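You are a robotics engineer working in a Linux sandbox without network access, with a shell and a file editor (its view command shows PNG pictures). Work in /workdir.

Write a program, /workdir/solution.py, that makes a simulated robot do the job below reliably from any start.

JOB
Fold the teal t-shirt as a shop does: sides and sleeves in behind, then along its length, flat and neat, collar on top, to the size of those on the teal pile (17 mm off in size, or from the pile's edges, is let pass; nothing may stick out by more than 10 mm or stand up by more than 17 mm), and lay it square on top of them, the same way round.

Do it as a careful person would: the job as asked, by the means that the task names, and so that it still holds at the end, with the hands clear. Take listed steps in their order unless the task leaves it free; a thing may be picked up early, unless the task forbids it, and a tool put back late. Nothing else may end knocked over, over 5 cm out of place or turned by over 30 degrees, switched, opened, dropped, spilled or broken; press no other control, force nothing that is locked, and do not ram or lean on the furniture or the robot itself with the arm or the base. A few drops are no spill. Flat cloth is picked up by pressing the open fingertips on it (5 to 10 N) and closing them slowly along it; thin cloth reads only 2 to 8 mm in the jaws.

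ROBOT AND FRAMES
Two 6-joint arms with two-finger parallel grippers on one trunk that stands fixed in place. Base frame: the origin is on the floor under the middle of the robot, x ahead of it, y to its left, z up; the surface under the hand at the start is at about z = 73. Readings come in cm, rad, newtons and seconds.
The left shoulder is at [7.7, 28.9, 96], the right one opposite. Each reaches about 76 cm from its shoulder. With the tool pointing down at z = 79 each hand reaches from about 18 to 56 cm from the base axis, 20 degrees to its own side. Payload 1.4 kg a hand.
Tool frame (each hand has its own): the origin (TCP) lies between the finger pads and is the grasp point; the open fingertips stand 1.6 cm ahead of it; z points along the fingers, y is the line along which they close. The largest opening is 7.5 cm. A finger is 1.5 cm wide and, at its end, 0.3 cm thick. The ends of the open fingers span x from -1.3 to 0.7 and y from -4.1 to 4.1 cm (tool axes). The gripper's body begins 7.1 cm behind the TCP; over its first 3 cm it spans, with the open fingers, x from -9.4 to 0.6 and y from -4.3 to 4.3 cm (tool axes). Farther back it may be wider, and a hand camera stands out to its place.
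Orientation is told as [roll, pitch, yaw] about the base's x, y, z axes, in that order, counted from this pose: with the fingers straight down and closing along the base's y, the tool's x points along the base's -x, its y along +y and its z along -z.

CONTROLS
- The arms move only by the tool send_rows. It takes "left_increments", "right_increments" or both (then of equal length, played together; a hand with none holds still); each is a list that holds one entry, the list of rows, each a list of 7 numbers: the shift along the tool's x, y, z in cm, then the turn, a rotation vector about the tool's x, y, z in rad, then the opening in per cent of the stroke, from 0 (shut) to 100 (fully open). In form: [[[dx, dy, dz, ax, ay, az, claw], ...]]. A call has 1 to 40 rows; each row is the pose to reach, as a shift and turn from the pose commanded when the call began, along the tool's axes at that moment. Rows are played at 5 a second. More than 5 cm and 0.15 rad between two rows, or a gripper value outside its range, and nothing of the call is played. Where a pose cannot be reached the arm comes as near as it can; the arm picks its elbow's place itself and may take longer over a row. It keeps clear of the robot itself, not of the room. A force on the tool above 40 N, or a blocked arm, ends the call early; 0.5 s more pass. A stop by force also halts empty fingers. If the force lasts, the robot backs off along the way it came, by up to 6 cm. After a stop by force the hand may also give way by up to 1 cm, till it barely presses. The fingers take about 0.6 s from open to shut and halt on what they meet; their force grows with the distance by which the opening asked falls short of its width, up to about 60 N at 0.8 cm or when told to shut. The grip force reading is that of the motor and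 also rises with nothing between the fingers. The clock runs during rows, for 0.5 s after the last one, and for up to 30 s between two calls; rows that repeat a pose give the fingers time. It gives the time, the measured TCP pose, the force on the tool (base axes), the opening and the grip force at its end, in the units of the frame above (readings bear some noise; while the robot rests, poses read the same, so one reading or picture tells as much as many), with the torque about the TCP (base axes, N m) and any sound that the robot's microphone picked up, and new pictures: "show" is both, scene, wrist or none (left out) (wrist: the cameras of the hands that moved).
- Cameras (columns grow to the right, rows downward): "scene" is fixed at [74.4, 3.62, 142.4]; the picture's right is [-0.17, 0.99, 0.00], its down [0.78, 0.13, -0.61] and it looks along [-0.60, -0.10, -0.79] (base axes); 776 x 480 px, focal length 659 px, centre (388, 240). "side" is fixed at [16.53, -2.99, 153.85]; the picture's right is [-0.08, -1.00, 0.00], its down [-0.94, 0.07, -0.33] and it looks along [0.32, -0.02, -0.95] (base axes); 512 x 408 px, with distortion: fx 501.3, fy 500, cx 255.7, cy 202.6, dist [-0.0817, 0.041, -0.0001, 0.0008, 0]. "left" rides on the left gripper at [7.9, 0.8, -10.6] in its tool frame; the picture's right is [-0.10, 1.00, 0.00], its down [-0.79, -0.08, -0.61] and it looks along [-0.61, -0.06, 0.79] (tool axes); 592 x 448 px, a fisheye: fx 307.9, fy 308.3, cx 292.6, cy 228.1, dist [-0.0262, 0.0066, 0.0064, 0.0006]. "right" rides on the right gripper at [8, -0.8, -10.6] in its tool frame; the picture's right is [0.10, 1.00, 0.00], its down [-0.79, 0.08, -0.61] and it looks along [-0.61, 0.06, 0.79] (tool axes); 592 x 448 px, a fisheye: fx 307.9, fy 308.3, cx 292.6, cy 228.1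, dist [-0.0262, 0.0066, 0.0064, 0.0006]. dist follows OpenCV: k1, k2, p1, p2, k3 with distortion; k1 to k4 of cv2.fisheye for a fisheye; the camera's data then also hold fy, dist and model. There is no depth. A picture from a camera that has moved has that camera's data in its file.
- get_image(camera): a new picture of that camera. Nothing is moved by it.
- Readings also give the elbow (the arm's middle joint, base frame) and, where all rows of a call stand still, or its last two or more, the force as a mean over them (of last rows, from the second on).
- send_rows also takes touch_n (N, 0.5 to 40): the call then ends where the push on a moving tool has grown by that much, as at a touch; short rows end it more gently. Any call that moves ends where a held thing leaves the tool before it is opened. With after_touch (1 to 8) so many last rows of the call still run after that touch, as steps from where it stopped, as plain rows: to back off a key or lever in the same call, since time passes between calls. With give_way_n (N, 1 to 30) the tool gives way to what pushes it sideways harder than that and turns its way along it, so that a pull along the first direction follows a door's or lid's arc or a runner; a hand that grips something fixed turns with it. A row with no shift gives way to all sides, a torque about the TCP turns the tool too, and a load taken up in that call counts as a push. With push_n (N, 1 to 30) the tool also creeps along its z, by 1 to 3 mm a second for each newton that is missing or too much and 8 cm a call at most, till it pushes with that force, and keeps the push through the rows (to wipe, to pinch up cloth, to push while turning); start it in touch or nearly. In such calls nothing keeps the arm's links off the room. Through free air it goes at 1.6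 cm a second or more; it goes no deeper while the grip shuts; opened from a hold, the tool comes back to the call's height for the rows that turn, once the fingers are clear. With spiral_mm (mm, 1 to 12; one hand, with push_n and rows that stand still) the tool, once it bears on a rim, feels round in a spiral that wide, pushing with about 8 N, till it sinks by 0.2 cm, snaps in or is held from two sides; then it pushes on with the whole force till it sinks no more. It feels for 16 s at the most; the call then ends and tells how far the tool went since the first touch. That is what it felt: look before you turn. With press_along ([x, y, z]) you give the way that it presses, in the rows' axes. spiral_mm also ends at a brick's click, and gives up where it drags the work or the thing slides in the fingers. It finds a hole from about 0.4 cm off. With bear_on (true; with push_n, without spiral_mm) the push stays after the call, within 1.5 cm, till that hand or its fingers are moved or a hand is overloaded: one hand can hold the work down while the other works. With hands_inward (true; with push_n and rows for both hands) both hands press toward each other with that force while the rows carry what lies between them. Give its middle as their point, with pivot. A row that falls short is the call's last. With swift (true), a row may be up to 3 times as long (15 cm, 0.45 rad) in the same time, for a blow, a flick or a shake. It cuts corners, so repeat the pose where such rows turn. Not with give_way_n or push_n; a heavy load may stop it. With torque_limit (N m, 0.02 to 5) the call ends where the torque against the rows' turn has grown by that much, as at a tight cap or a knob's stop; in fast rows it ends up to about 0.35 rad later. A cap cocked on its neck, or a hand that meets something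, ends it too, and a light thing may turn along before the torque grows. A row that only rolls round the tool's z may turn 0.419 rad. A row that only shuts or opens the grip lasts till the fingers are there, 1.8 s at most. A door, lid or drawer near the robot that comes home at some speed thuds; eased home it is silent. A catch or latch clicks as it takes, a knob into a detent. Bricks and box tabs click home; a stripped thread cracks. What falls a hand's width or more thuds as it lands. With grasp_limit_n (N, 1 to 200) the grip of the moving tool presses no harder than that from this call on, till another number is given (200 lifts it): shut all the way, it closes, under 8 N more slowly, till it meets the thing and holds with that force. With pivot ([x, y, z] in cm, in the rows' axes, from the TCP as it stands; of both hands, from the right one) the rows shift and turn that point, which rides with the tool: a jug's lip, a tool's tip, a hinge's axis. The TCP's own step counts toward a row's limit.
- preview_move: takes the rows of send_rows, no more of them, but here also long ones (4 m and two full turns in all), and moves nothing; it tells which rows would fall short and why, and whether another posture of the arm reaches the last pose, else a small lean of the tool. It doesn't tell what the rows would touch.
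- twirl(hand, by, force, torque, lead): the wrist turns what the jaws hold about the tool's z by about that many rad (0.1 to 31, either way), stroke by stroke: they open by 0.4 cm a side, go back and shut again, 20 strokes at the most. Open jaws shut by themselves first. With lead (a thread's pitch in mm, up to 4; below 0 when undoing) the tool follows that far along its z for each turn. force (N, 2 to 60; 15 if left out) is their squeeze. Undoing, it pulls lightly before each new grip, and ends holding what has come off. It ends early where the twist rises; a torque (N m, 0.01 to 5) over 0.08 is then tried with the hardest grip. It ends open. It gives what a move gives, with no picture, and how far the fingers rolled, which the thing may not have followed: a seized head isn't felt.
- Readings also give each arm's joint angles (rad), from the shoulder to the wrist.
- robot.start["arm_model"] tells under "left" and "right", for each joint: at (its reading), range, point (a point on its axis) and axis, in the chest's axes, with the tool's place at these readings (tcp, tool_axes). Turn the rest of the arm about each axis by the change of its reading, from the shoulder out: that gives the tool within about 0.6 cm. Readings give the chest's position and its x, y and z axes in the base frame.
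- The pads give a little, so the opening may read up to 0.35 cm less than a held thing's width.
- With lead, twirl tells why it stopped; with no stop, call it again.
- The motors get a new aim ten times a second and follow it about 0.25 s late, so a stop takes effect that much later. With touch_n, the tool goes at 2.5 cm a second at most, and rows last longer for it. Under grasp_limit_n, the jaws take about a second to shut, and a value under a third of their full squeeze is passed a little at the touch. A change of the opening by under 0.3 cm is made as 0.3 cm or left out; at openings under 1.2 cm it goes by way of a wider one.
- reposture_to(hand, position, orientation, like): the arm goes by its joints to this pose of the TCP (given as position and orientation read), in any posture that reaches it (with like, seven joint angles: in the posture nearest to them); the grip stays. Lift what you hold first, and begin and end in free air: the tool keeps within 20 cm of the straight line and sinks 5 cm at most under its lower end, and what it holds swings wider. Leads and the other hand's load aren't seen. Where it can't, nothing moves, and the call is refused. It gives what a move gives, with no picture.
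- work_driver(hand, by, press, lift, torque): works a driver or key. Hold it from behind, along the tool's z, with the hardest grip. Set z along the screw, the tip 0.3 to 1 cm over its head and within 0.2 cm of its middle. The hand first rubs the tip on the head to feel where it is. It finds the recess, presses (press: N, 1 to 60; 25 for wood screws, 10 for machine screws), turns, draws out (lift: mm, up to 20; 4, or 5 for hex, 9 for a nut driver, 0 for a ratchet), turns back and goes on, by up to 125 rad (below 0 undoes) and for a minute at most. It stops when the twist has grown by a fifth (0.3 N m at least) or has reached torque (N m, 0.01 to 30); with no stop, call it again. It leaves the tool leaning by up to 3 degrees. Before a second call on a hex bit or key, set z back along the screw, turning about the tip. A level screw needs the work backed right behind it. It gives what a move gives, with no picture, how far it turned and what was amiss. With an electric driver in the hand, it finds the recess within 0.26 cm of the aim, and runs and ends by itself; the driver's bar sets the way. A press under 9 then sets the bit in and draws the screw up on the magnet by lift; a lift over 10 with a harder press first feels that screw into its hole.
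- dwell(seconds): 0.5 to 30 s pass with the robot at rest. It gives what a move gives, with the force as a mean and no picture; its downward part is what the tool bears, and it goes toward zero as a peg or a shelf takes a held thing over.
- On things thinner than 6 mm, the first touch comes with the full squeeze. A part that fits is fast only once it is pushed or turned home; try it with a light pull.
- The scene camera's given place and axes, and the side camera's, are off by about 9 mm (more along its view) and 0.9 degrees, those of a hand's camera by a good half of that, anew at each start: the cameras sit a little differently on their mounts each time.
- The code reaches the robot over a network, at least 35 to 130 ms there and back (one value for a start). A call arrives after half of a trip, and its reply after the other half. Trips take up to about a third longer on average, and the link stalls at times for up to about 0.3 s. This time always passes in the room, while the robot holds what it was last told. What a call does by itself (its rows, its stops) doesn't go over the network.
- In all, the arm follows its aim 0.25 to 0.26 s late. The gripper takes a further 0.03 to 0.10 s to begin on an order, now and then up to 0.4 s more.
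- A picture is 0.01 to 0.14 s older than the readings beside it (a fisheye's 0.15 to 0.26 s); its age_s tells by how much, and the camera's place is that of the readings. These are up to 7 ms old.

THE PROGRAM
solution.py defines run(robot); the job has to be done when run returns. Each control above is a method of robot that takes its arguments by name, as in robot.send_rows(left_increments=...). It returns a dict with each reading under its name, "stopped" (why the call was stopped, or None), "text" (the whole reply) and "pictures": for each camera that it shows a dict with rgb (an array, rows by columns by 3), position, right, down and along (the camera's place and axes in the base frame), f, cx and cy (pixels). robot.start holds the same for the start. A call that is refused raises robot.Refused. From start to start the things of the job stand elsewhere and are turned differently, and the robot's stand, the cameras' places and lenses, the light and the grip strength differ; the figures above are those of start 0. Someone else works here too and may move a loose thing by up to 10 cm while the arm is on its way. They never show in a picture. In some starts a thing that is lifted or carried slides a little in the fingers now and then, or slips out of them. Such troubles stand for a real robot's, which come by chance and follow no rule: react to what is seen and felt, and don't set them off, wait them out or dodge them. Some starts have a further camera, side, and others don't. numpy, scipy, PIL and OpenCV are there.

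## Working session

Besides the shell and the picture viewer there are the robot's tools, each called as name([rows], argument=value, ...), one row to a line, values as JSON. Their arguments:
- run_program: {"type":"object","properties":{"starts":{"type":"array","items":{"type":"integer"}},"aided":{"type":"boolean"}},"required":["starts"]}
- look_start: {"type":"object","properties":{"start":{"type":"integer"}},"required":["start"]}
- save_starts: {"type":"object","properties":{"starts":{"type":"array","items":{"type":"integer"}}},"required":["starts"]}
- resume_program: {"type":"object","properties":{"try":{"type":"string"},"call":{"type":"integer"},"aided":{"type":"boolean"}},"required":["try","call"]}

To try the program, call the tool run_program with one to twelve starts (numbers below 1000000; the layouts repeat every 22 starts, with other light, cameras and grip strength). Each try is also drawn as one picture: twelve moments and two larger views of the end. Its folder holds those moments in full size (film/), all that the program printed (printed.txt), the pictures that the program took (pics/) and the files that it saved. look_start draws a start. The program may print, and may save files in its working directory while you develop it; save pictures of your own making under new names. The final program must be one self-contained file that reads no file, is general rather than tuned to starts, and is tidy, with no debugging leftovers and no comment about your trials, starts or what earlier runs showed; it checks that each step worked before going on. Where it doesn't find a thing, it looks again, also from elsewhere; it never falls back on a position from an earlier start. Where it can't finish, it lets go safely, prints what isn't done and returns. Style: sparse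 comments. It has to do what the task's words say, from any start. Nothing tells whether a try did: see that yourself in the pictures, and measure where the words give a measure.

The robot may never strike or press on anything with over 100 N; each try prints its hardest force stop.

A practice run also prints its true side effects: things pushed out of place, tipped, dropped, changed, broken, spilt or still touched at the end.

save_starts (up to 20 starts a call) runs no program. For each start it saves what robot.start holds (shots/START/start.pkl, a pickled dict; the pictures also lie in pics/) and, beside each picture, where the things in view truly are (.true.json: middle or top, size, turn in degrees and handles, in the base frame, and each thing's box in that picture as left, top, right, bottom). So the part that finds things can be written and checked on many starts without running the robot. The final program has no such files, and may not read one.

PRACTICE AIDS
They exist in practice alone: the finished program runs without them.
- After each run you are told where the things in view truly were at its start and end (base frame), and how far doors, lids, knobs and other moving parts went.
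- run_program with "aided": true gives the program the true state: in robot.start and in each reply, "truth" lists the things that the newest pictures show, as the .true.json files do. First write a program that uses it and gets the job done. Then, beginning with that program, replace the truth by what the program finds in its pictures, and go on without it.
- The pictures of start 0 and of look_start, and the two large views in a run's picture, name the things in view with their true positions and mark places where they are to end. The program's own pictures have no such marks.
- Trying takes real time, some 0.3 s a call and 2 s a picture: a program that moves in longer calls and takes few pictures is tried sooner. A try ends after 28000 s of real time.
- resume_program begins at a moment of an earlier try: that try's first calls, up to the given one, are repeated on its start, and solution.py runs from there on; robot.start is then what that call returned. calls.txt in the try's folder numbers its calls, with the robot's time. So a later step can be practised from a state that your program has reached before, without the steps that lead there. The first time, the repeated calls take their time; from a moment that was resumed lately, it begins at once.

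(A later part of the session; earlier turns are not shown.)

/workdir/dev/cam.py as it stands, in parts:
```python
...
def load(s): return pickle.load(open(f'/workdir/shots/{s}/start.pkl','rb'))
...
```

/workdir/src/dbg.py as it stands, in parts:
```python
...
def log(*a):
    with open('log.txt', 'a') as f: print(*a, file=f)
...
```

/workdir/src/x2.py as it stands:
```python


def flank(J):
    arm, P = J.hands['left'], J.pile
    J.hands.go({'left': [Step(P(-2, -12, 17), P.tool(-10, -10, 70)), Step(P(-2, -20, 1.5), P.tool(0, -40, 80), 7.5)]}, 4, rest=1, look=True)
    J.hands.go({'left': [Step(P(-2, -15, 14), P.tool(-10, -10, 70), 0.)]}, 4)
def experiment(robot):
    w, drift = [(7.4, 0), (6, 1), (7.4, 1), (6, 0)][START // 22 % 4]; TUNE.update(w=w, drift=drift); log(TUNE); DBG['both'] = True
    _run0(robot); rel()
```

View /workdir/dev/m.png

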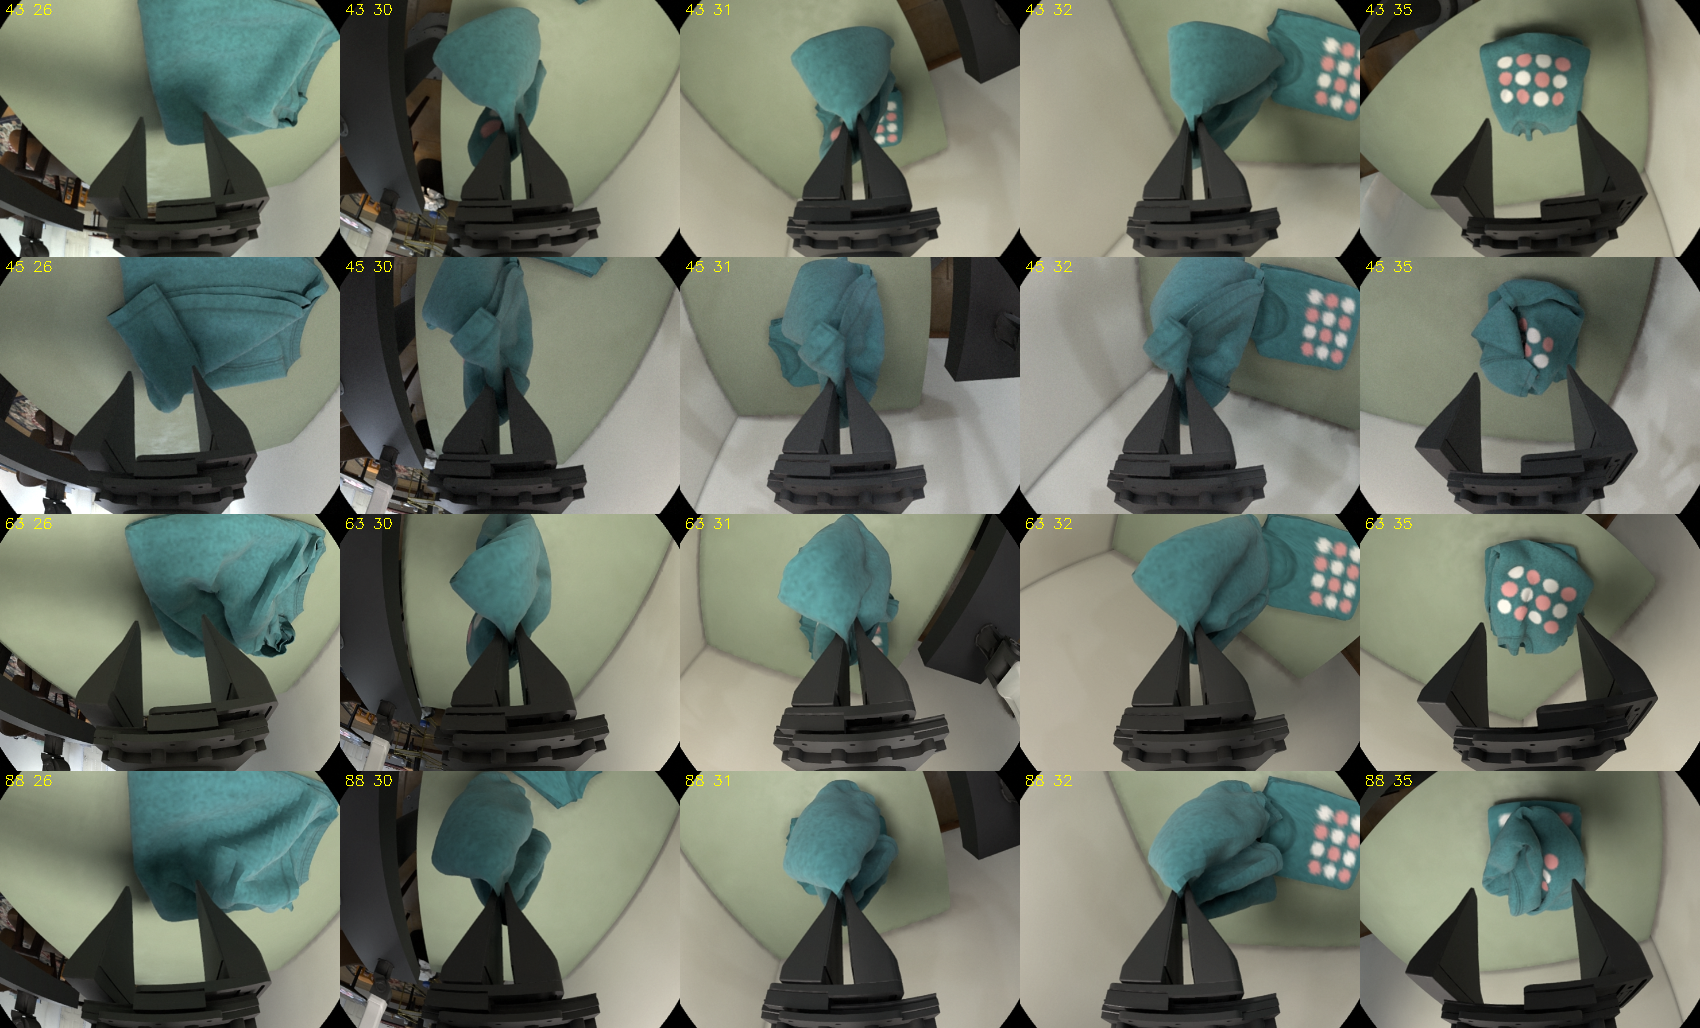

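```bash
cd /workdir; for r in 013 014 015 016 017 018 019; do echo $r $(grep -o "^#[0-9]* [a-z0-9]*" runs/${r}_start43/log.txt | tr '\n' ' '); grep -i "^rel" runs/${r}_start43/log.txt | cut -c1-220; done; grep -ih "^rel" runs/010_*/log.txt | cut -c1-200; sed -n '/^def transfer2/,/^def job/p' dev/x2.py | cut -c1-260; sed -n '/^def flip/,/^def tow/p;/^def experiment/,$p' src/xb.py | cut -c1-240
```

```text
013 #18 above #19 press #20 close #21 lift #22 half #23 over #24 off #25 look
014 #18 above #19 press #20 close #21 lift #22 half #23 over #24 off #25 look
015 #18 above #19 press #20 close #21 lift #22 half #23 over #24 off #25 look
016 #18 above #19 press #20 close #21 lift #22 half #23 over #24 off #25 look
017 #18 above #19 press #20 close #21 lift #22 half #23 over #24 off #25 look #26 above #27 press #28 close #29 lift #30 up #31 turn #32 hang #33 lay #34 push #35 off #36 top #37 flank
REL centre [-1.1, -0.2, 1.2] corners [[9.0, 9.2, 0.6], [-10.6, 9.1, 0.6], [-9.9, -9.8, 2.0], [8.7, -9.9, 0.9]] neck [9.9, -0.0, 0.2] hem [[10.6, -4.6, 1.1], [9.9, 5.5, 1.0]] top 4.2
REL centre [-0.1, -0.5, 2.0] corners [[-11.2, 3.5, 2.3], [-8.7, -9.3, 2.0], [10.5, -5.9, 0.6], [8.5, 9.8, 2.1]] neck [9.5, -2.2, 0.3] hem [[3.9, 6.2, 1.6], [7.2, -6.0, 0.1]] top 5.1
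REL centre [0.2, -0.5, 2.0] corners [[-8.9, 6.3, 1.3], [-8.7, -9.1, 2.0], [10.7, -6.0, 0.5], [8.5, 10.0, 1.4]] neck [9.6, -2.3, 0.1] hem [[4.2, 6.2, 1.4], [7.2, -6.0, 0.1]] top 4.9
REL centre [0.1, -0.5, 2.0] corners [[-10.8, 3.7, 2.3], [-8.7, -9.4, 1.5], [10.7, -6.0, 0.5], [8.4, 10.1, 1.4]] neck [9.6, -2.3, 0.1] hem [[4.2, 6.2, 1.4], [7.2, -6.0, 0.1]] top 4.9
018 #26 above #27 press #28 close #29 lift #30 up #31 turn #32 hang #33 lay #34 off #35 top #36 flank
REL centre [-0.7, -0.6, 2.1] corners [[-6.4, 8.3, 2.7], [-5.9, -8.7, 4.1], [10.2, -6.5, 1.9], [9.8, 6.3, 0.4]] neck [10.0, -1.6, 2.9] hem [[8.3, 1.7, 0.9], [8.0, -2.6, 1.3]] top 6.8
REL centre [-1.1, -0.7, 1.7] corners [[-9.3, 8.6, 2.0], [-9.5, -10.0, 1.6], [11.1, -6.3, 1.7], [9.9, 6.6, 0.1]] neck [10.3, -1.5, 2.0] hem [[8.6, 2.0, 0.8], [8.2, -2.9, 0.9]] top 4.4
019 #26 above #27 press #28 close #29 lift #30 up #31 turn #32 hang #33 lay #34 off #35 top #36 flank
REL centre [0.1, -0.8, 2.1] corners [[-7.7, 8.2, 1.2], [-8.2, -8.8, 3.7], [10.6, -7.2, 1.0], [10.3, 5.7, 0.4]] neck [8.5, -3.3, 0.1] hem [[6.9, 7.1, 0.8], [8.1, -5.5, 0.5]] top 5.1
REL centre [0.2, -0.8, 2.0] corners [[-7.8, 8.1, 1.0], [-8.8, -9.2, 1.9], [10.7, -7.5, 0.7], [10.3, 5.8, 0.2]] neck [8.5, -3.3, 0.1] hem [[7.1, 7.3, 0.6], [8.3, -5.5, 0.4]] top 5.1
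def flip(J, shirt, reverse):
    """Two hands take the near end, let the packet hang and lay it down the other way up."""
    H = J.hands; gap, v, out = (7.0, 6.3, 0.8) if reverse else (5.5, 6.3, 1.0)
    def frame():
        S = shirt.axis(CREASE, 42)
        return Frame(S(S.local(shirt.neck())[0] + 0.8, 0), S.yaw - np.pi) if reverse else Frame(S(shirt.end(S, 0), 0), S.yaw)
    F = frame(); jaws = lambda h: F(gap / 2 - out, SIGN[h] * v); back = 9 if reverse else 5
    J.aim(shirt, H.go({h: [Step(jaws(h) + 3 * SIGN[h] * F.v + 10 * UP, posture2(F, h, back), gap), Step(jaws(h) + 5.5 * UP)] for h in HANDS}, 4, rest=2, look=True))
    F = frame(); J.pinch({h: (jaws(h), F.u, posture2(F, h, back)) for h in HANDS}, gap, 8, 0.2, 1.)
    d = gap - out; L = 22.5 - d; x0 = F(d, 0)[0]; G = Frame((0, F(d, 0)[1], TABLE), 0.); xh = 33
    up = curve([(x0, 1.5, 0), (x0 + 0.3 * (xh - x0) - 1, 8, 0.3), (xh - 1, L - 1, 0.9), (xh, L + 3.5, 1)], 16)
    H.play({h: [Step(G(x, SIGN[h] * (v + 0.6 * k), z), posture2(G, h, back * (1 - k)), 0.) for x, z, k in up] for h in HANDS}, look=True, holding=True)
    down = curve([(xh, L + 3.5, 0), (xh + 2, L, 0), (xh + 0.5 * L, 0.7 * L, 0.4), (xh + L, 6, 0.9), (xh + L + 2.5, 2.5, 1)], 18)
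    last = {h: H[h].leaning(G(xh + L + 4, SIGN[h] * v, 2.5), lambda t: posture2(G, h, t), -21, spare=1.) for h in HANDS}
    H.play({h: [Step(G(x, SIGN[h] * (v + 0.6), z), blend(posture2(G, h, 0), last[h], k), 0.) for x, z, k in down] for h in HANDS}, look=True, holding=True)
    e = xh + L + 2.5
    H.go({h: [Step(gap=2.5), Step(), Step(G(e + 2.5, SIGN[h] * (v + 2), 4.5)), Step(G(e + 3, SIGN[h] * (v + 4), 8), posture2(G, h, 15))] for h in HANDS}, 1.5)
    return about(G, 33.2, G(e + d - 11.5, 0), 0. if reverse else np.pi)
def tow(J, shirt, gap, high, low_at):
```

```bash
cd /workdir; python3 - <<'E'
import pickle,cv2,numpy as np,re,glob
ims=[]
for d in sorted(glob.glob('runs/010_*'))+sorted(glob.glob('runs/01[3-9]_*')):
    cs=re.findall(r'^#(\d+) (\S+)',open(d+'/log.txt').read(),re.M)
    if not cs or cs[-1][1]!='look': continue
    ab=[int(n) for n,t in cs if t=='home' ]
    for n in ([ab[-1]] if ab else [int(cs[0][0])])+[int(cs[-1][0])]:
        try:
            r=pickle.load(open(f'{d}/c{n:03d}.pkl','rb')); r=r.get('r',r) if isinstance(r,dict) else r[0]
            p=r['pictures']; i=p['left']['rgb'][...,::-1]
            i=np.clip(i*(170/np.percentile(i,90)),0,255).astype(np.uint8)
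            i=i[20:300,150:430] if n==int(cs[-1][0]) else i[60:340,20:300]
            i=cv2.resize(i,(210,210))
        except Exception as e: i=np.zeros((210,210,3),np.uint8)
        cv2.putText(i,f'{d[5:]} {n}',(4,14),0,0.45,(0,255,255),1); ims.append(i)
ims+=[ims[0]*0]*(-len(ims)%8)
cv2.imwrite('dev/m.png',np.vstack([np.hstack(ims[i:i+8]) for i in range(0,len(ims),8)]))
E
```

```text
(no output)
```

View /workdir/dev/m.png

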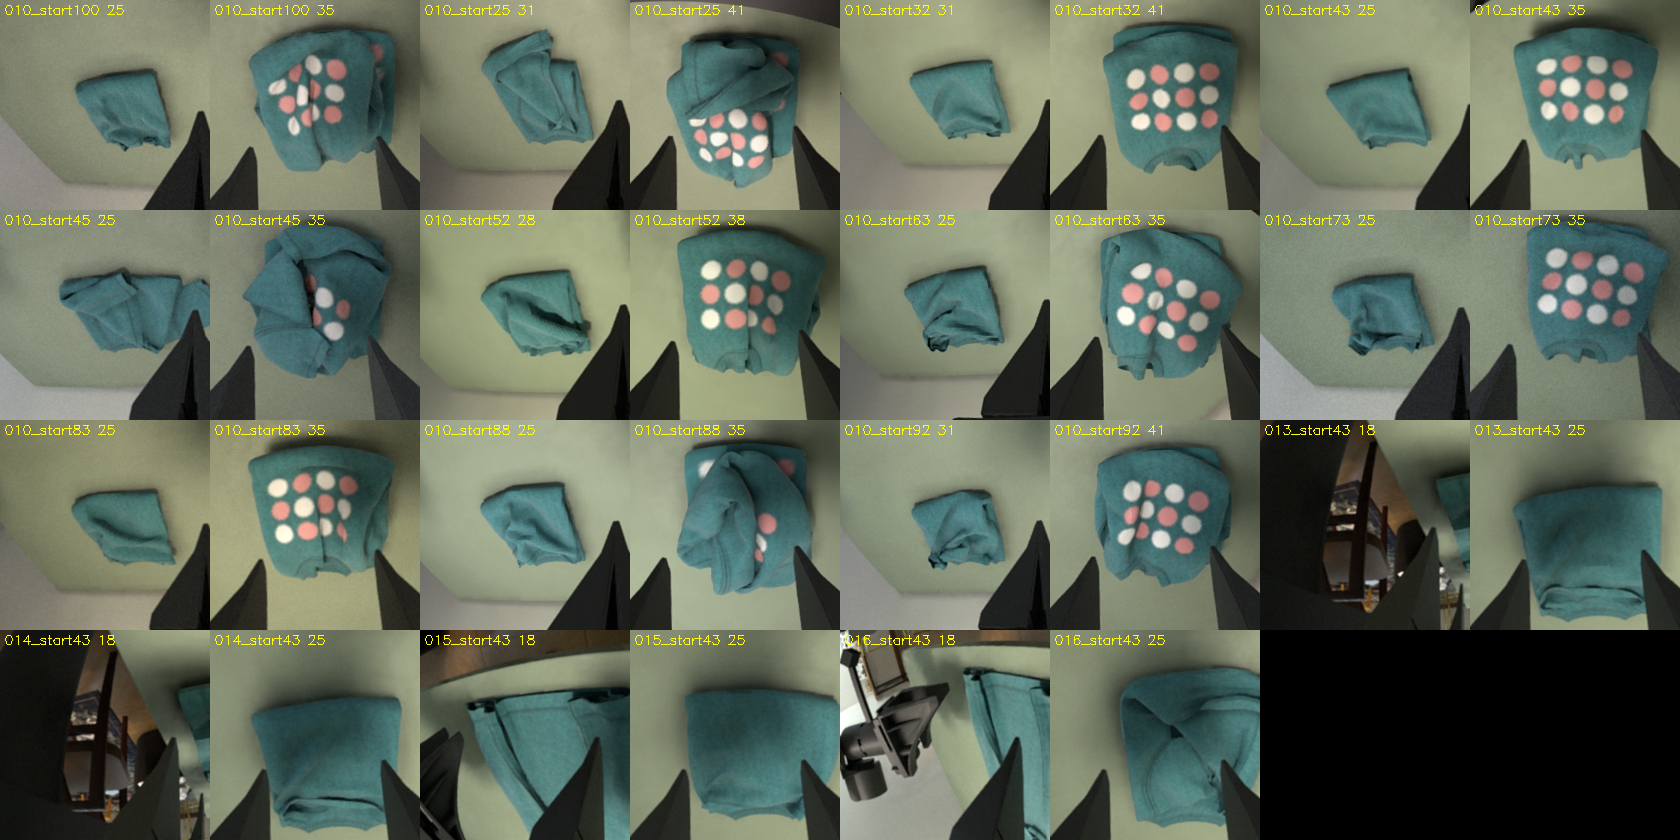

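```bash
cd /workdir; cat dev/t20.py dev/t18.py; python3 dev/t20.py 030; cp dev/m.png dev/m1.png;  python3 dev/t18.py 030
```

```text
exec(open('/workdir/dev/off.py').read())
ims=[]
for run in runs(sys.argv[1]):
    k=calls(run,'fold_length')[-1]; gs=[c for c in calls(run,'go_home') if c<k]; tops=[]
    for n in gs:
        J=at(run,n); t=DBG['truth']['teal t-shirt']; tops.append(round(t['top_z']-73,1))
    print(run,tops)
    c=np.array(t['centre']); F=Frame((c[0],c[1],73),0.)
    im,f=ortho(J.views[0],F,(-26,23),(-12.5,12.5),1,12); cv2.putText(im,run+f" #{n} {t['top_z']-73:.1f}",(4,14),0,0.5,(0,255,255),1); ims.append(im)
sheet(ims,6)
exec(open('/workdir/dev/off.py').read())
ims=[]
for run in runs(sys.argv[1]):
    k=calls(run,'fold_length')[-1]; n=min(c for c in calls(run,'go_home') if c>k)
    J=at(run,n); t=DBG['truth']['teal t-shirt']; c=np.array(t['centre']); F=Frame((c[0],c[1],73),0.)
    cc=np.array(t['corners'])[:,:2]; oc=np.array(t['own_corners']); nk=np.array(t['neck'])
    print(run,n,'k',int(run[4:])//22%3,'size',t.get('size'),'sides',np.linalg.norm(cc-np.roll(cc,1,0),axis=1).round(1)[:2],'top',round(t['top_z']-73,1),'neck-hem',(nk-oc[:2].mean(0)).round(1))
    for v in J.views:
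        im,f=ortho(v,F,(-16,14),(-13,13),2,11); cv2.putText(im,run+f" #{n} {t['top_z']-73:.1f} k{int(run[4:])//22%3}",(4,14),0,0.5,(0,255,255),1); ims.append(im)
sheet(ims,6)
print(t)
030_0 [0.8, 0.8, 2.9, 2.7, 2.7]
030_25 [1.0, 1.1, 2.3, 3.6, 3.6]
030_48 [0.8, 1.9, 0.8, 2.8, 2.7, 2.7]
030_77 [0.8, 1.0, 2.7, 2.8, 2.8, 2.6]
030_100 [0.8, 0.8, 2.1, 3.4, 3.4]
030_129 [0.8, 0.8, 3.3, 3.3, 3.5]
030_149 [0.8, 0.8, 2.3, 3.4, 3.4]
030_175 [0.8, 0.7, 3.3, 3.3, 3.2]
030_184 [0.8, 0.8, 0.8, 2.7, 3.4, 3.4]
030_207 [0.8, 1.0, 0.9, 2.9, 2.9, 2.9]
030_235 [0.8, 0.9, 3.2, 3.2, 3.2]
030_247 [0.8, 0.8, 2.3, 2.9, 2.9]
030_0 32 k 0 size None sides [21.  18.6] top 4.2 neck-hem [-3.4 -0.6 -1.1]
030_25 32 k 1 size None sides [20.5 17.4] top 4.1 neck-hem [-3.1  0.6 -1.3]
030_48 37 k 2 size None sides [19.2 21.2] top 3.6 neck-hem [-5.6 -0.2 -1. ]
030_77 40 k 0 size None sides [20.5 17.5] top 4.5 neck-hem [-3.6  2.2 -0.8]
030_100 32 k 1 size None sides [21.4 15.4] top 4.3 neck-hem [-4.3 -0.1 -0.9]
030_129 33 k 2 size None sides [18.8 20.2] top 4.4 neck-hem [-3.6 -2.9 -0.6]
030_149 32 k 0 size None sides [20.3 16.1] top 4.0 neck-hem [-4.3  0.6 -1.2]
030_175 32 k 1 size None sides [18.7 20.3] top 3.8 neck-hem [-3.8 -0.3 -1.2]
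030_184 38 k 2 size None sides [16.6 21.2] top 3.9 neck-hem [-4.3 -0.1 -1.1]
030_207 35 k 0 size None sides [19.1 21.4] top 3.8 neck-hem [-5.3 -0.6 -1. ]
030_235 32 k 1 size None sides [17.3 23.8] top 5.2 neck-hem [-5.1 -1.1 -0.9]
030_247 33 k 2 size None sides [18.7 21.1] top 4.1 neck-hem [-4.4 -0.6 -1.1]
{'name': 'teal t-shirt', 'centre': [41.0, -1.0, 74.4], 'corners': [[50.6, 8.5, 74.4], [29.5, 7.4, 74.6], [30.3, -9.8, 74.5], [50.8, -10.2, 74.6]], 'top_z': 77.1, 'own_corners': [[33.7, -1.9, 74.6], [33.4, 1.1, 74.0], [40.1, 3.1, 74.1], [42.7, -4.9, 74.4]], 'lies_open': 0.29, 'neck': [29.1, -1.0, 73.2]}
```

View /workdir/dev/m1.png

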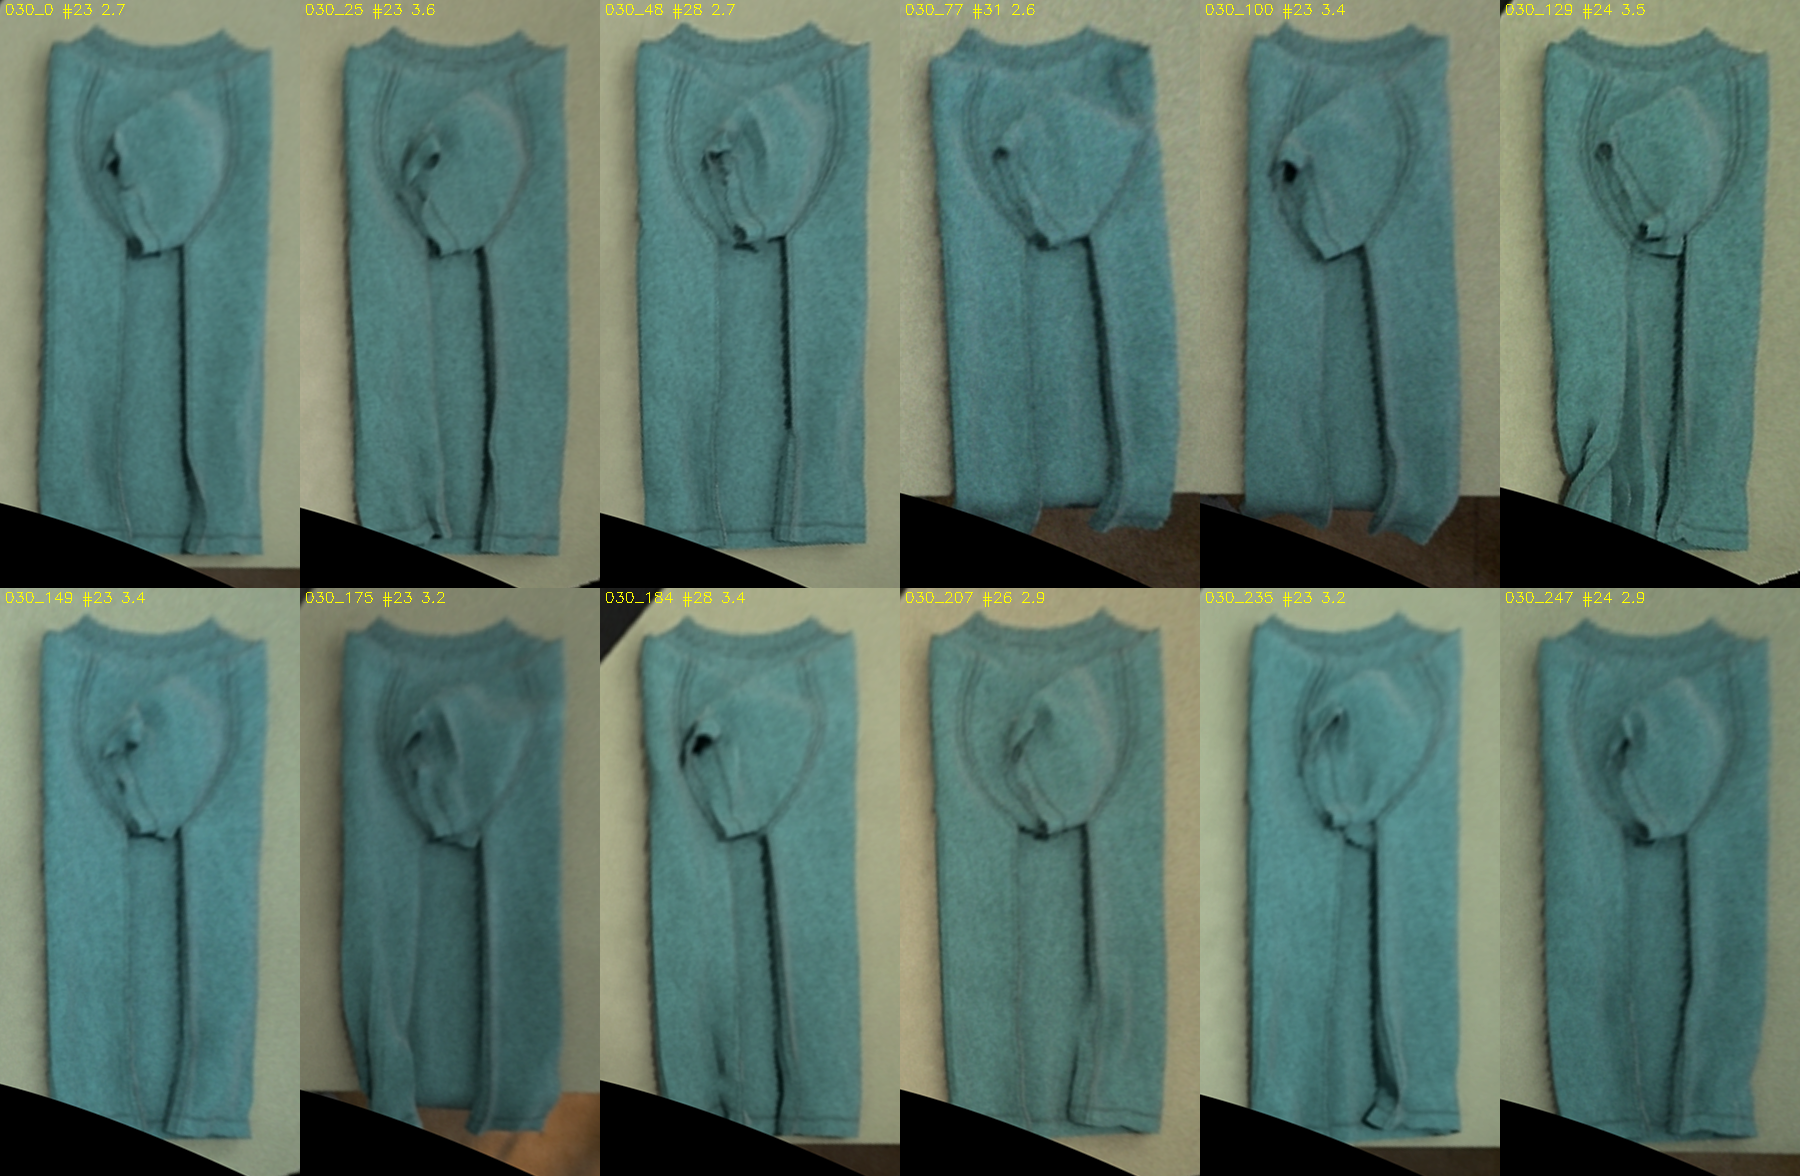

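View /workdir/dev/m.png

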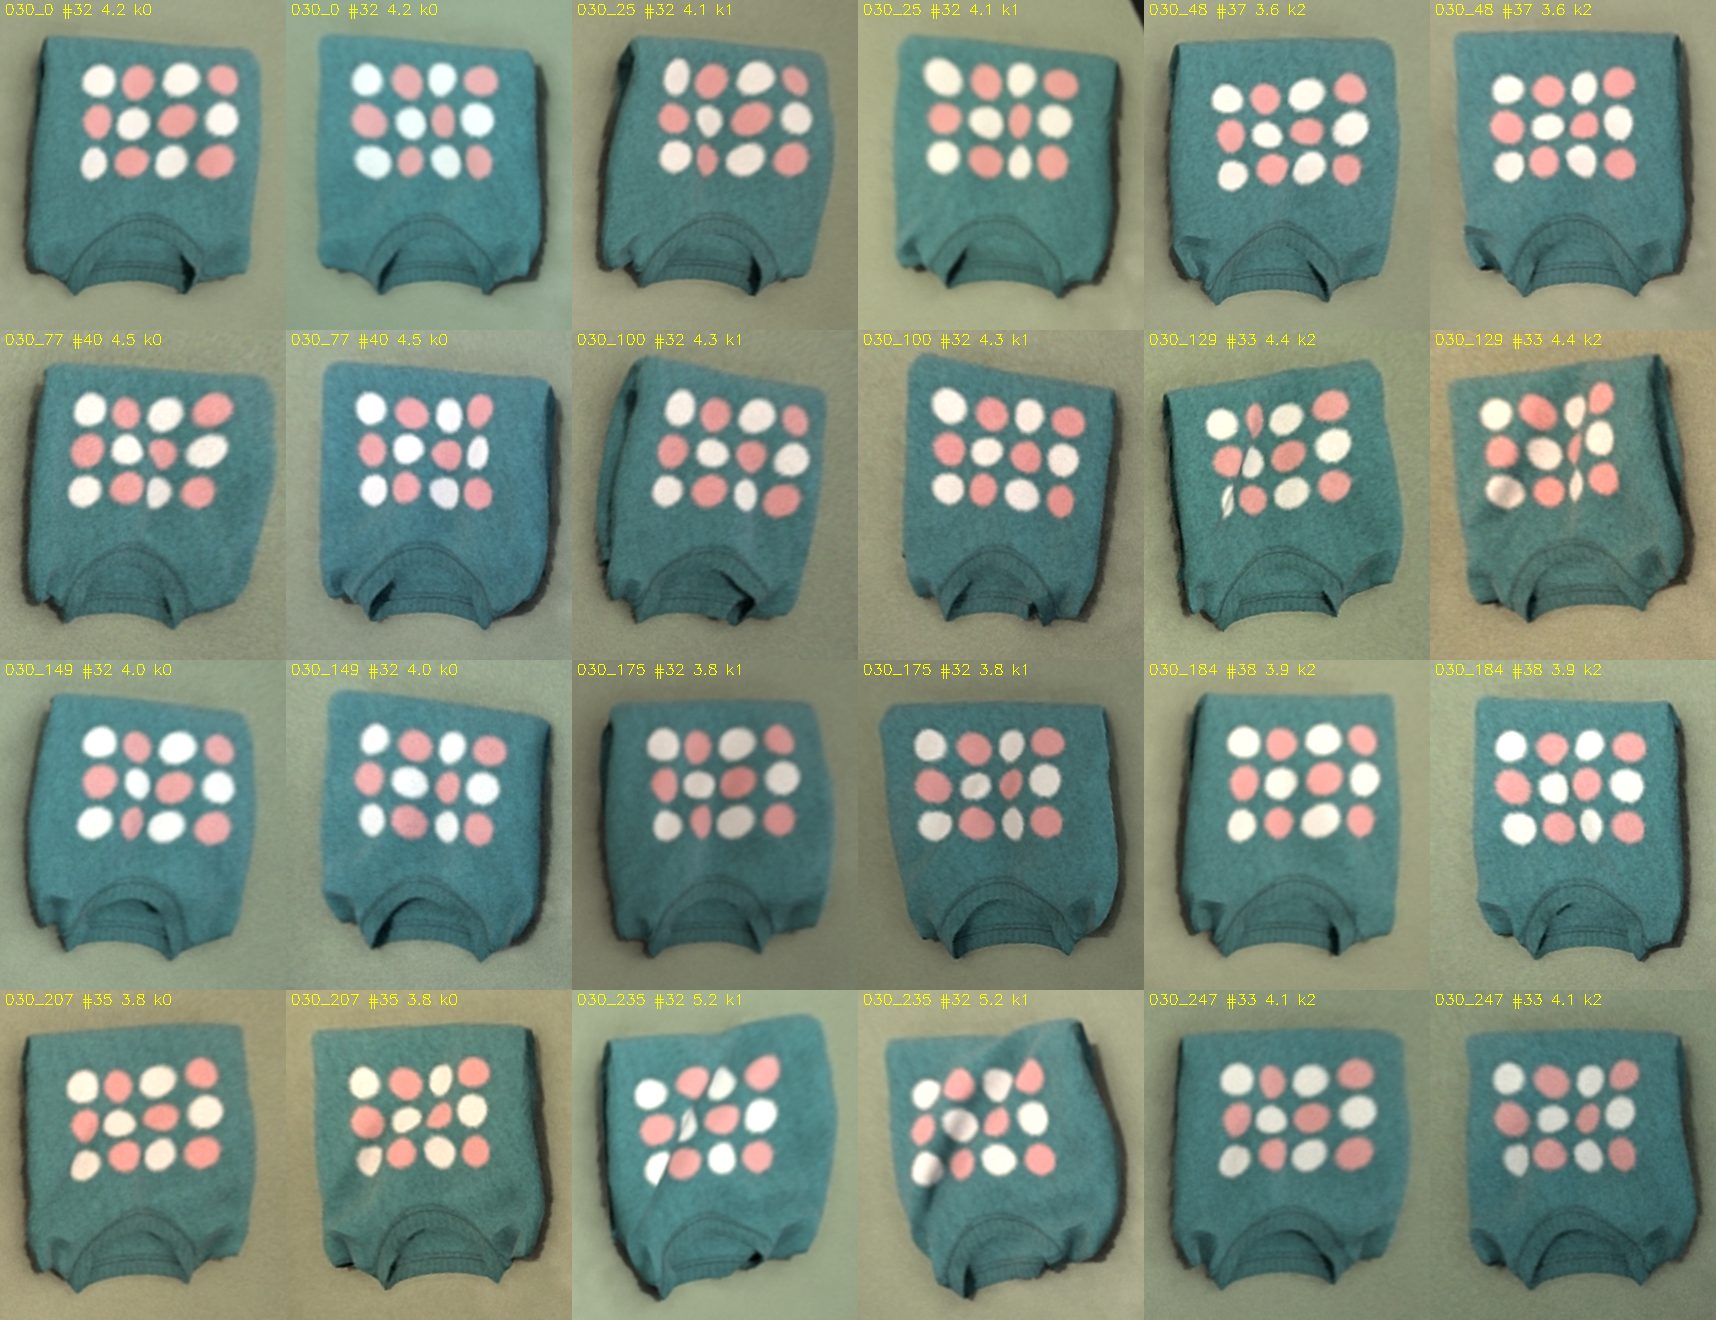

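```bash
cd /workdir; for s in 129 175 100 0; do echo == $s; awk '/^#.* fold_side/{c++} c>=1 && c<=3' runs/030_start$s/log.txt | head -32 | cut -c1-200 | grep -v "^    T\|du \|neck err"; done
```

```text
== 129
#6 fold_side t=19.2 real=111  
    l [59.12 23.17 75.72] err [-0.18  0.12  0.02] [-0.   0.  -0.3] F [1.5, -1.1, 2.7] w 4.51 g 0.1
    r [29.67 14.74 76.01] err [-0.43  0.25  0.31] [0.4 0.5 0.5] F [-7.7, -11.8, 1.3] w 4.51 g 0.1
  FIT aim flat [26.7  -0.36 73.  ] 0.2 cpu 0.06
      view [-0.24  0.37  0.2 ] [-0.4 -0.1  0.5] agree 0.96
      view [-0.5  -0.27  0.41] [-0.1 -0.1  0.3] agree 0.96
      view [0.06 0.35 0.07] [-0.6  0.8  0.3] agree 0.79
      view [ 0.68 -0.44  0.25] [-0.5  1.1  0.6] agree 0.65
      dv [ 0.   0.  -0.2 -0.1 -0.   0.1  0.1  0.1  0.   0.  -0.  -0.1 -0.   0.  -0.  -0.  -0.1  0.   0.   0.   0.  -0.2 -0.2  0.1  0.  -0.  -0.   0. ]
#7 pinch t=22.1 real=154  
    l [58.25 22.95 72.91] err [-0.57 -0.09 -0.44] [-0.1  1.1 -0.1] F [0.2, 0.0, 9.3] w 4.51 g 0.0
    r [29.26 14.22 73.83] err [-0.37 -0.38  0.79] [-0.6  0.9 -0. ] F [-0.9, -2.5, 14.0] w 4.51 g 0.1
#8 pinch t=26.8 real=260 stopped in row 7 (right hand): the held thing left the tool; the commanded pose is now the measured one 
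    l [58.49 22.31 73.03] err [-0.33 -0.73 -0.28] [-1.2  0.6  0.3] F [0.2, -0.4, 2.8] w 1.05 g 0.6
    r [29.55 14.76 74.14] err [-0.08  0.16  1.13] [ 0.6  0.3 -0.1] F [-0.5, -2.1, 2.9] w 0.84 g 1.5
#9 pinch t=29.1 real=306  
    l [58.49 22.56 73.03] err [-0.33 -0.48 -0.28] [-0.6  0.6 -0.3] F [-1.6, -1.2, 3.8] w 0.35 g 10.6
    r [29.58 14.79 73.83] err [-0.06  0.19  0.83] [0.4 0.2 0. ] F [1.6, 2.8, 12.7] w 0.46 g 11.2
#10 pinch t=30.5 real=333  
    l [58.6  20.55 74.07] err [-0.22 -0.24 -0.24] [-0.3  0.3 -0.4] F [-7.6, 2.4, 0.4] w 0.35 g 10.7
    r [29.76 13.09 74.26] err [0.11 0.74 0.25] [ 1.4 -0.5 -0.4] F [5.5, 12.4, -0.9] w 0.46 g 11.4
#11 fold_side t=34.4 real=396  
    l [58.49 -0.86 74.74] err [-0.51  0.17 -0.06] [0.4 1.1 0.1] F [-9.4, 7.7, 2.7] w 0.35 g 10.1
    r [29.56  4.71 75.16] err [-0.12  0.21  0.36] [ 1.2 -0.1  0.3] F [-0.5, 0.0, 7.4] w 0.43 g 9.9
#12 fold_side t=36.4 real=426  
    l [57.21 -4.6  77.45] err [ 0.2  -0.56 -0.35] [-0.8 -0.6 -0.4] F [12.7, -9.0, -2.0] w 1.65 g 0.1
    r [29.39  1.49 77.75] err [-0.3  -0.01 -0.05] [ 0.5 -0.1  0.4] F [3.8, 4.4, -4.5] w 1.62 g 0.1
#13 go_home t=39.6 real=437  
    l [34.96 22.21 99.42] err [-0.04  0.21  0.42] [ 0.2 -1.   0.3] F [-2.6, 1.6, -4.8] w 0.0 g 38.7
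== 175
#6 fold_side t=19.5 real=100  
    l [59.54 23.45 75.61] err [-0.15  0.18 -0.09] [0.2 0.  0. ] F [-4.7, 0.2, 3.0] w 4.5 g 0.2
    r [30.25 15.51 76.13] err [-0.16  0.34  0.43] [ 0.7 -0.2  0. ] F [-7.6, -14.4, 1.8] w 4.5 g 0.1
  FIT aim flat [26.94  0.78 73.  ] -1.1 cpu 0.06
      view [-0.06  0.43  0.29] [ 0.1  0.3 -0. ] agree 0.96
      view [-0.15  0.1   0.17] [ 0.5  0.1 -0.3] agree 0.96
      view [-0.01  0.13  0.01] [-0.1  0.8 -0.4] agree 0.7
      view [ 0.22 -0.66 -0.01] [ 0.  -0.   0.4] agree 0.81
      dv [-0.   0.  -0.4 -0.2 -0.1  0.1  0.1  0.3  0.  -0.  -0.  -0.   0.   0.  -0.   0.  -0.   0.   0.  -0.  -0.  -0.3 -0.3 -0.1  0.1  0.3  0.5  0. ]
#7 pinch t=22.6 real=132  
    l [59.21 23.6  73.17] err [-0.31  0.05 -0.18] [-0.   0.4  0. ] F [-1.5, -0.4, 9.6] w 4.5 g 0.1
    r [30.31 15.6  73.59] err [0.08 0.08 0.44] [ 0.2 -0.2 -0.2] F [-1.6, -5.0, 12.9] w 4.5 g 0.0
#8 pinch t=32.8 real=297  
    l [59.25 22.7  73.15] err [-0.27 -0.85 -0.16] [-2.1  0.4 -0.1] F [-3.7, 0.2, 11.2] w 0.36 g 11.4
    r [30.08 14.5  73.49] err [-0.16 -1.03  0.38] [-2.4  0.  -0.2] F [-5.6, -12.0, 13.7] w 0.31 g 9.4
#9 pinch t=34.3 real=325  
    l [59.31 21.18 74.36] err [-0.17 -0.12  0.05] [-0.3  0.3 -0.1] F [-8.5, 1.4, -0.1] w 0.36 g 10.9
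    r [30.44 13.19 74.03] err [ 0.25 -0.08 -0.08] [-0.5 -1.   0.1] F [6.2, 14.3, -1.2] w 0.29 g 8.1
#10 fold_side t=38.2 real=389  
    l [59.04 -0.63 75.09] err [-0.17  0.01  0.29] [-0.1  0.5  0. ] F [-6.9, 5.3, 2.5] w 0.36 g 11.0
    r [29.97  5.54 74.84] err [-0.06 -0.03  0.04] [-0.1 -0.3 -0.1] F [-0.8, 1.1, 4.4] w 0.29 g 8.6
#11 fold_side t=40.3 real=418  
    l [56.98 -3.67 77.07] err [-0.18 -0.08 -0.73] [ 0.   0.5 -0.2] F [13.3, -9.5, -2.5] w 1.57 g 0.0
    r [29.86  2.45 77.69] err [-0.12 -0.13 -0.11] [-0.1 -0.4 -0.1] F [4.2, 4.3, -5.2] w 1.58 g 0.0
#12 go_home t=43.4 real=430  
    l [34.9  22.17 99.45] err [-0.1   0.17  0.45] [-0. -1. -0.] F [0.7, -1.3, -3.4] w 0.0 g 44.2
    r [ 34.82 -22.17  98.92] err [-0.18 -0.17 -0.08] [ 0.1  0.6 -0. ] F [-7.9, -0.5, -3.5] w 0.0 g 45.3
  FIT find_shirt half [26.81  0.2  73.  ] 1.7 cpu 0.04
== 100
#6 fold_side t=19.2 real=88  
    l [59.94 22.89 75.47] err [-0.32 -0.05 -0.23] [ 0.2  0.3 -0.4] F [1.8, -0.9, 1.9] w 4.53 g 0.1
    r [30.27 15.45 75.88] err [-0.4   0.3   0.18] [0.4 0.5 0.4] F [-7.8, -14.3, -0.1] w 4.5 g 0.2
  FIT aim flat [27.23  0.3  73.  ] -1.7 cpu 0.06
      view [-0.13 -0.27  0.19] [-0.3  0.2  0.3] agree 0.97
      view [-0.04 -0.33  0.31] [-0.2 -0.   0.3] agree 0.96
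      view [ 0.33 -0.02 -0.08] [-0.5  1.4  0.1] agree 0.58
      view [-0.16  0.62 -0.02] [-0.6  0.3  1. ] agree 0.76
      dv [ 0.  -0.  -0.6 -0.3 -0.1  0.1  0.2  0.2  0.   0.  -0.  -0.  -0.   0.  -0.  -0.  -0.1 -0.   0.   0.   0.  -0.2 -0.4  0.   0.1  0.2  0.3 -0. ]
#7 pinch t=22.2 real=120  
    l [59.94 22.59 73.17] err [-0.15 -0.13 -0.17] [-0.5  0.3  0.1] F [-2.2, -0.1, 10.3] w 4.53 g 0.0
    r [30.21 14.36 73.07] err [-0.32 -0.47 -0.18] [-1.1  0.6 -0.1] F [1.8, 5.1, 11.3] w 4.5 g 0.2
#8 pinch t=36.2 real=332  
    l [59.95 21.64 73.24] err [-0.13 -1.09 -0.07] [-2.3  0.2  0.2] F [7.0, -1.6, 11.3] w 0.47 g 6.2
    r [30.03 13.33 73.17] err [-0.5  -1.5  -0.04] [-3.3  1.  -0.3] F [2.2, 3.8, 12.5] w 0.28 g 50.1
#9 pinch t=37.7 real=356  
    l [60.05 20.39 74.59] err [ 0.04 -0.09  0.28] [-0.5 -0.1 -0.2] F [-9.1, 2.1, 0.4] w 0.47 g 5.4
    r [30.68 12.29 73.68] err [ 0.21 -0.29 -0.54] [-0.9 -0.2  0.2] F [5.9, 13.3, -1.9] w 0.34 g 9.4
#10 fold_side t=41.6 real=418  
    l [59.09 -1.42 74.89] err [-0.4   0.02  0.09] [-0.1  0.9  0.1] F [-12.4, 9.0, 3.7] w 0.47 g 5.5
    r [30.2   5.83 74.67] err [-0.19 -0.24 -0.13] [-0.5  0.   0. ] F [0.2, 1.3, 4.1] w 0.34 g 9.9
#11 fold_side t=43.7 real=444  
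    l [57.33 -4.39 77.43] err [-0.07 -0.01 -0.37] [-0.1  0.5 -0.1] F [12.4, -9.2, -2.0] w 1.58 g 0.2
    r [30.27  2.96 77.66] err [-0.04 -0.11 -0.14] [-0.3 -0.2  0.3] F [4.8, 3.8, -5.3] w 1.64 g 0.1
#12 go_home t=46.9 real=455  
    l [34.8  22.17 99.71] err [-0.2   0.17  0.71] [ 0.1 -1.3 -0.3] F [-1.0, -0.6, -4.4] w 0.0 g 34.7
    r [ 34.92 -21.87  99.08] err [-0.08  0.13  0.08] [ 0.   0.6 -0.1] F [-6.7, -0.8, -3.6] w 0.0 g 38.6
  FIT find_shirt half [26.95  1.51 73.  ] -1.9 cpu 0.05
== 0
#6 fold_side t=19.2 real=78  
    l [58.81 23.81 75.67] err [-0.1   0.09 -0.03] [ 0.   0.1 -0. ] F [1.5, -1.1, 2.0] w 4.5 g 0.0
    r [29.67 15.02 75.76] err [-0.31  0.12  0.06] [ 0.3  0.6 -0. ] F [-8.5, -15.2, -0.6] w 4.5 g 0.1
  FIT aim flat [26.62  0.7  73.  ] 0.0 cpu 0.07
      view [-0.12  0.68  0.3 ] [0.3 0.2 0.1] agree 0.97
      view [-0.28  0.1   0.25] [ 0.2  0.1 -0.4] agree 0.95
      view [0.1  0.23 0.04] [-0.3  1.  -0.2] agree 0.72
      view [ 0.3  -1.01  0.15] [-0.1 -0.1  0.4] agree 0.7
      dv [-0.   0.  -0.4 -0.3 -0.1  0.1  0.1  0.3  0.  -0.  -0.  -0.   0.1  0.  -0.  -0.   0.   0.   0.  -0.  -0.  -0.2 -0.5 -0.1  0.1  0.3  0.6  0. ]
#7 pinch t=22.1 real=113  
    l [58.3  24.12 73.12] err [-0.41  0.03 -0.23] [-0.1  0.8 -0.1] F [3.6, -0.4, 10.8] w 4.5 g 0.2
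    r [29.6  15.5  73.53] err [-0.08  0.07  0.43] [ 0.3  0.1 -0.2] F [6.7, 9.4, 13.3] w 4.5 g 0.0
#8 pinch t=38.0 real=386  
    l [58.53 23.43 73.18] err [-0.18 -0.67 -0.13] [-1.5  0.3 -0.4] F [-1.8, -0.8, 11.1] w 0.3 g 10.2
    r [29.26 14.51 73.49] err [-0.42 -0.93  0.44] [-2.2  0.5 -0.2] F [-5.8, -12.6, 14.0] w 0.36 g 11.1
#9 pinch t=39.4 real=410  
    l [58.78 21.69 74.65] err [ 0.07 -0.16  0.34] [-0.4  0.  -0.2] F [-4.2, 1.7, -0.2] w 0.29 g 9.1
    r [29.93 13.05 73.91] err [ 0.25 -0.13 -0.15] [-0.5 -0.5 -0.1] F [6.7, 14.1, -2.0] w 0.34 g 9.7
#10 fold_side t=43.3 real=467  
    l [58.52 -0.1  74.92] err [-0.4  -0.01  0.12] [-0.1  0.6 -0.5] F [-11.4, 7.3, 2.4] w 0.29 g 9.7
    r [29.7   6.32 74.62] err [ 0.08 -0.23 -0.18] [-0.3 -0.3 -0.4] F [0.6, 0.7, 3.1] w 0.34 g 8.9
#11 fold_side t=45.3 real=488  
    l [56.79 -3.3  77.1 ] err [-0.13 -0.22 -0.7 ] [-0.2  0.2 -0.1] F [13.3, -8.0, -2.2] w 1.58 g 0.0
    r [29.7   3.45 77.75] err [ 0.08 -0.1  -0.05] [-0.3 -0.4 -0.1] F [4.3, 4.4, -4.6] w 1.63 g 0.0
#12 go_home t=48.3 real=493  
    l [34.96 22.38 99.59] err [-0.04  0.38  0.59] [ 0.2 -1.   0.3] F [1.0, -0.8, -2.8] w 0.0 g 46.4
    r [ 34.71 -22.11  98.7 ] err [-0.29 -0.11 -0.3 ] [0.3 0.9 0.2] F [-8.2, -1.3, -5.1] w 0.0 g 42.0
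  FIT find_shirt half [26.47  0.64 73.  ] 1.8 cpu 0.04
```

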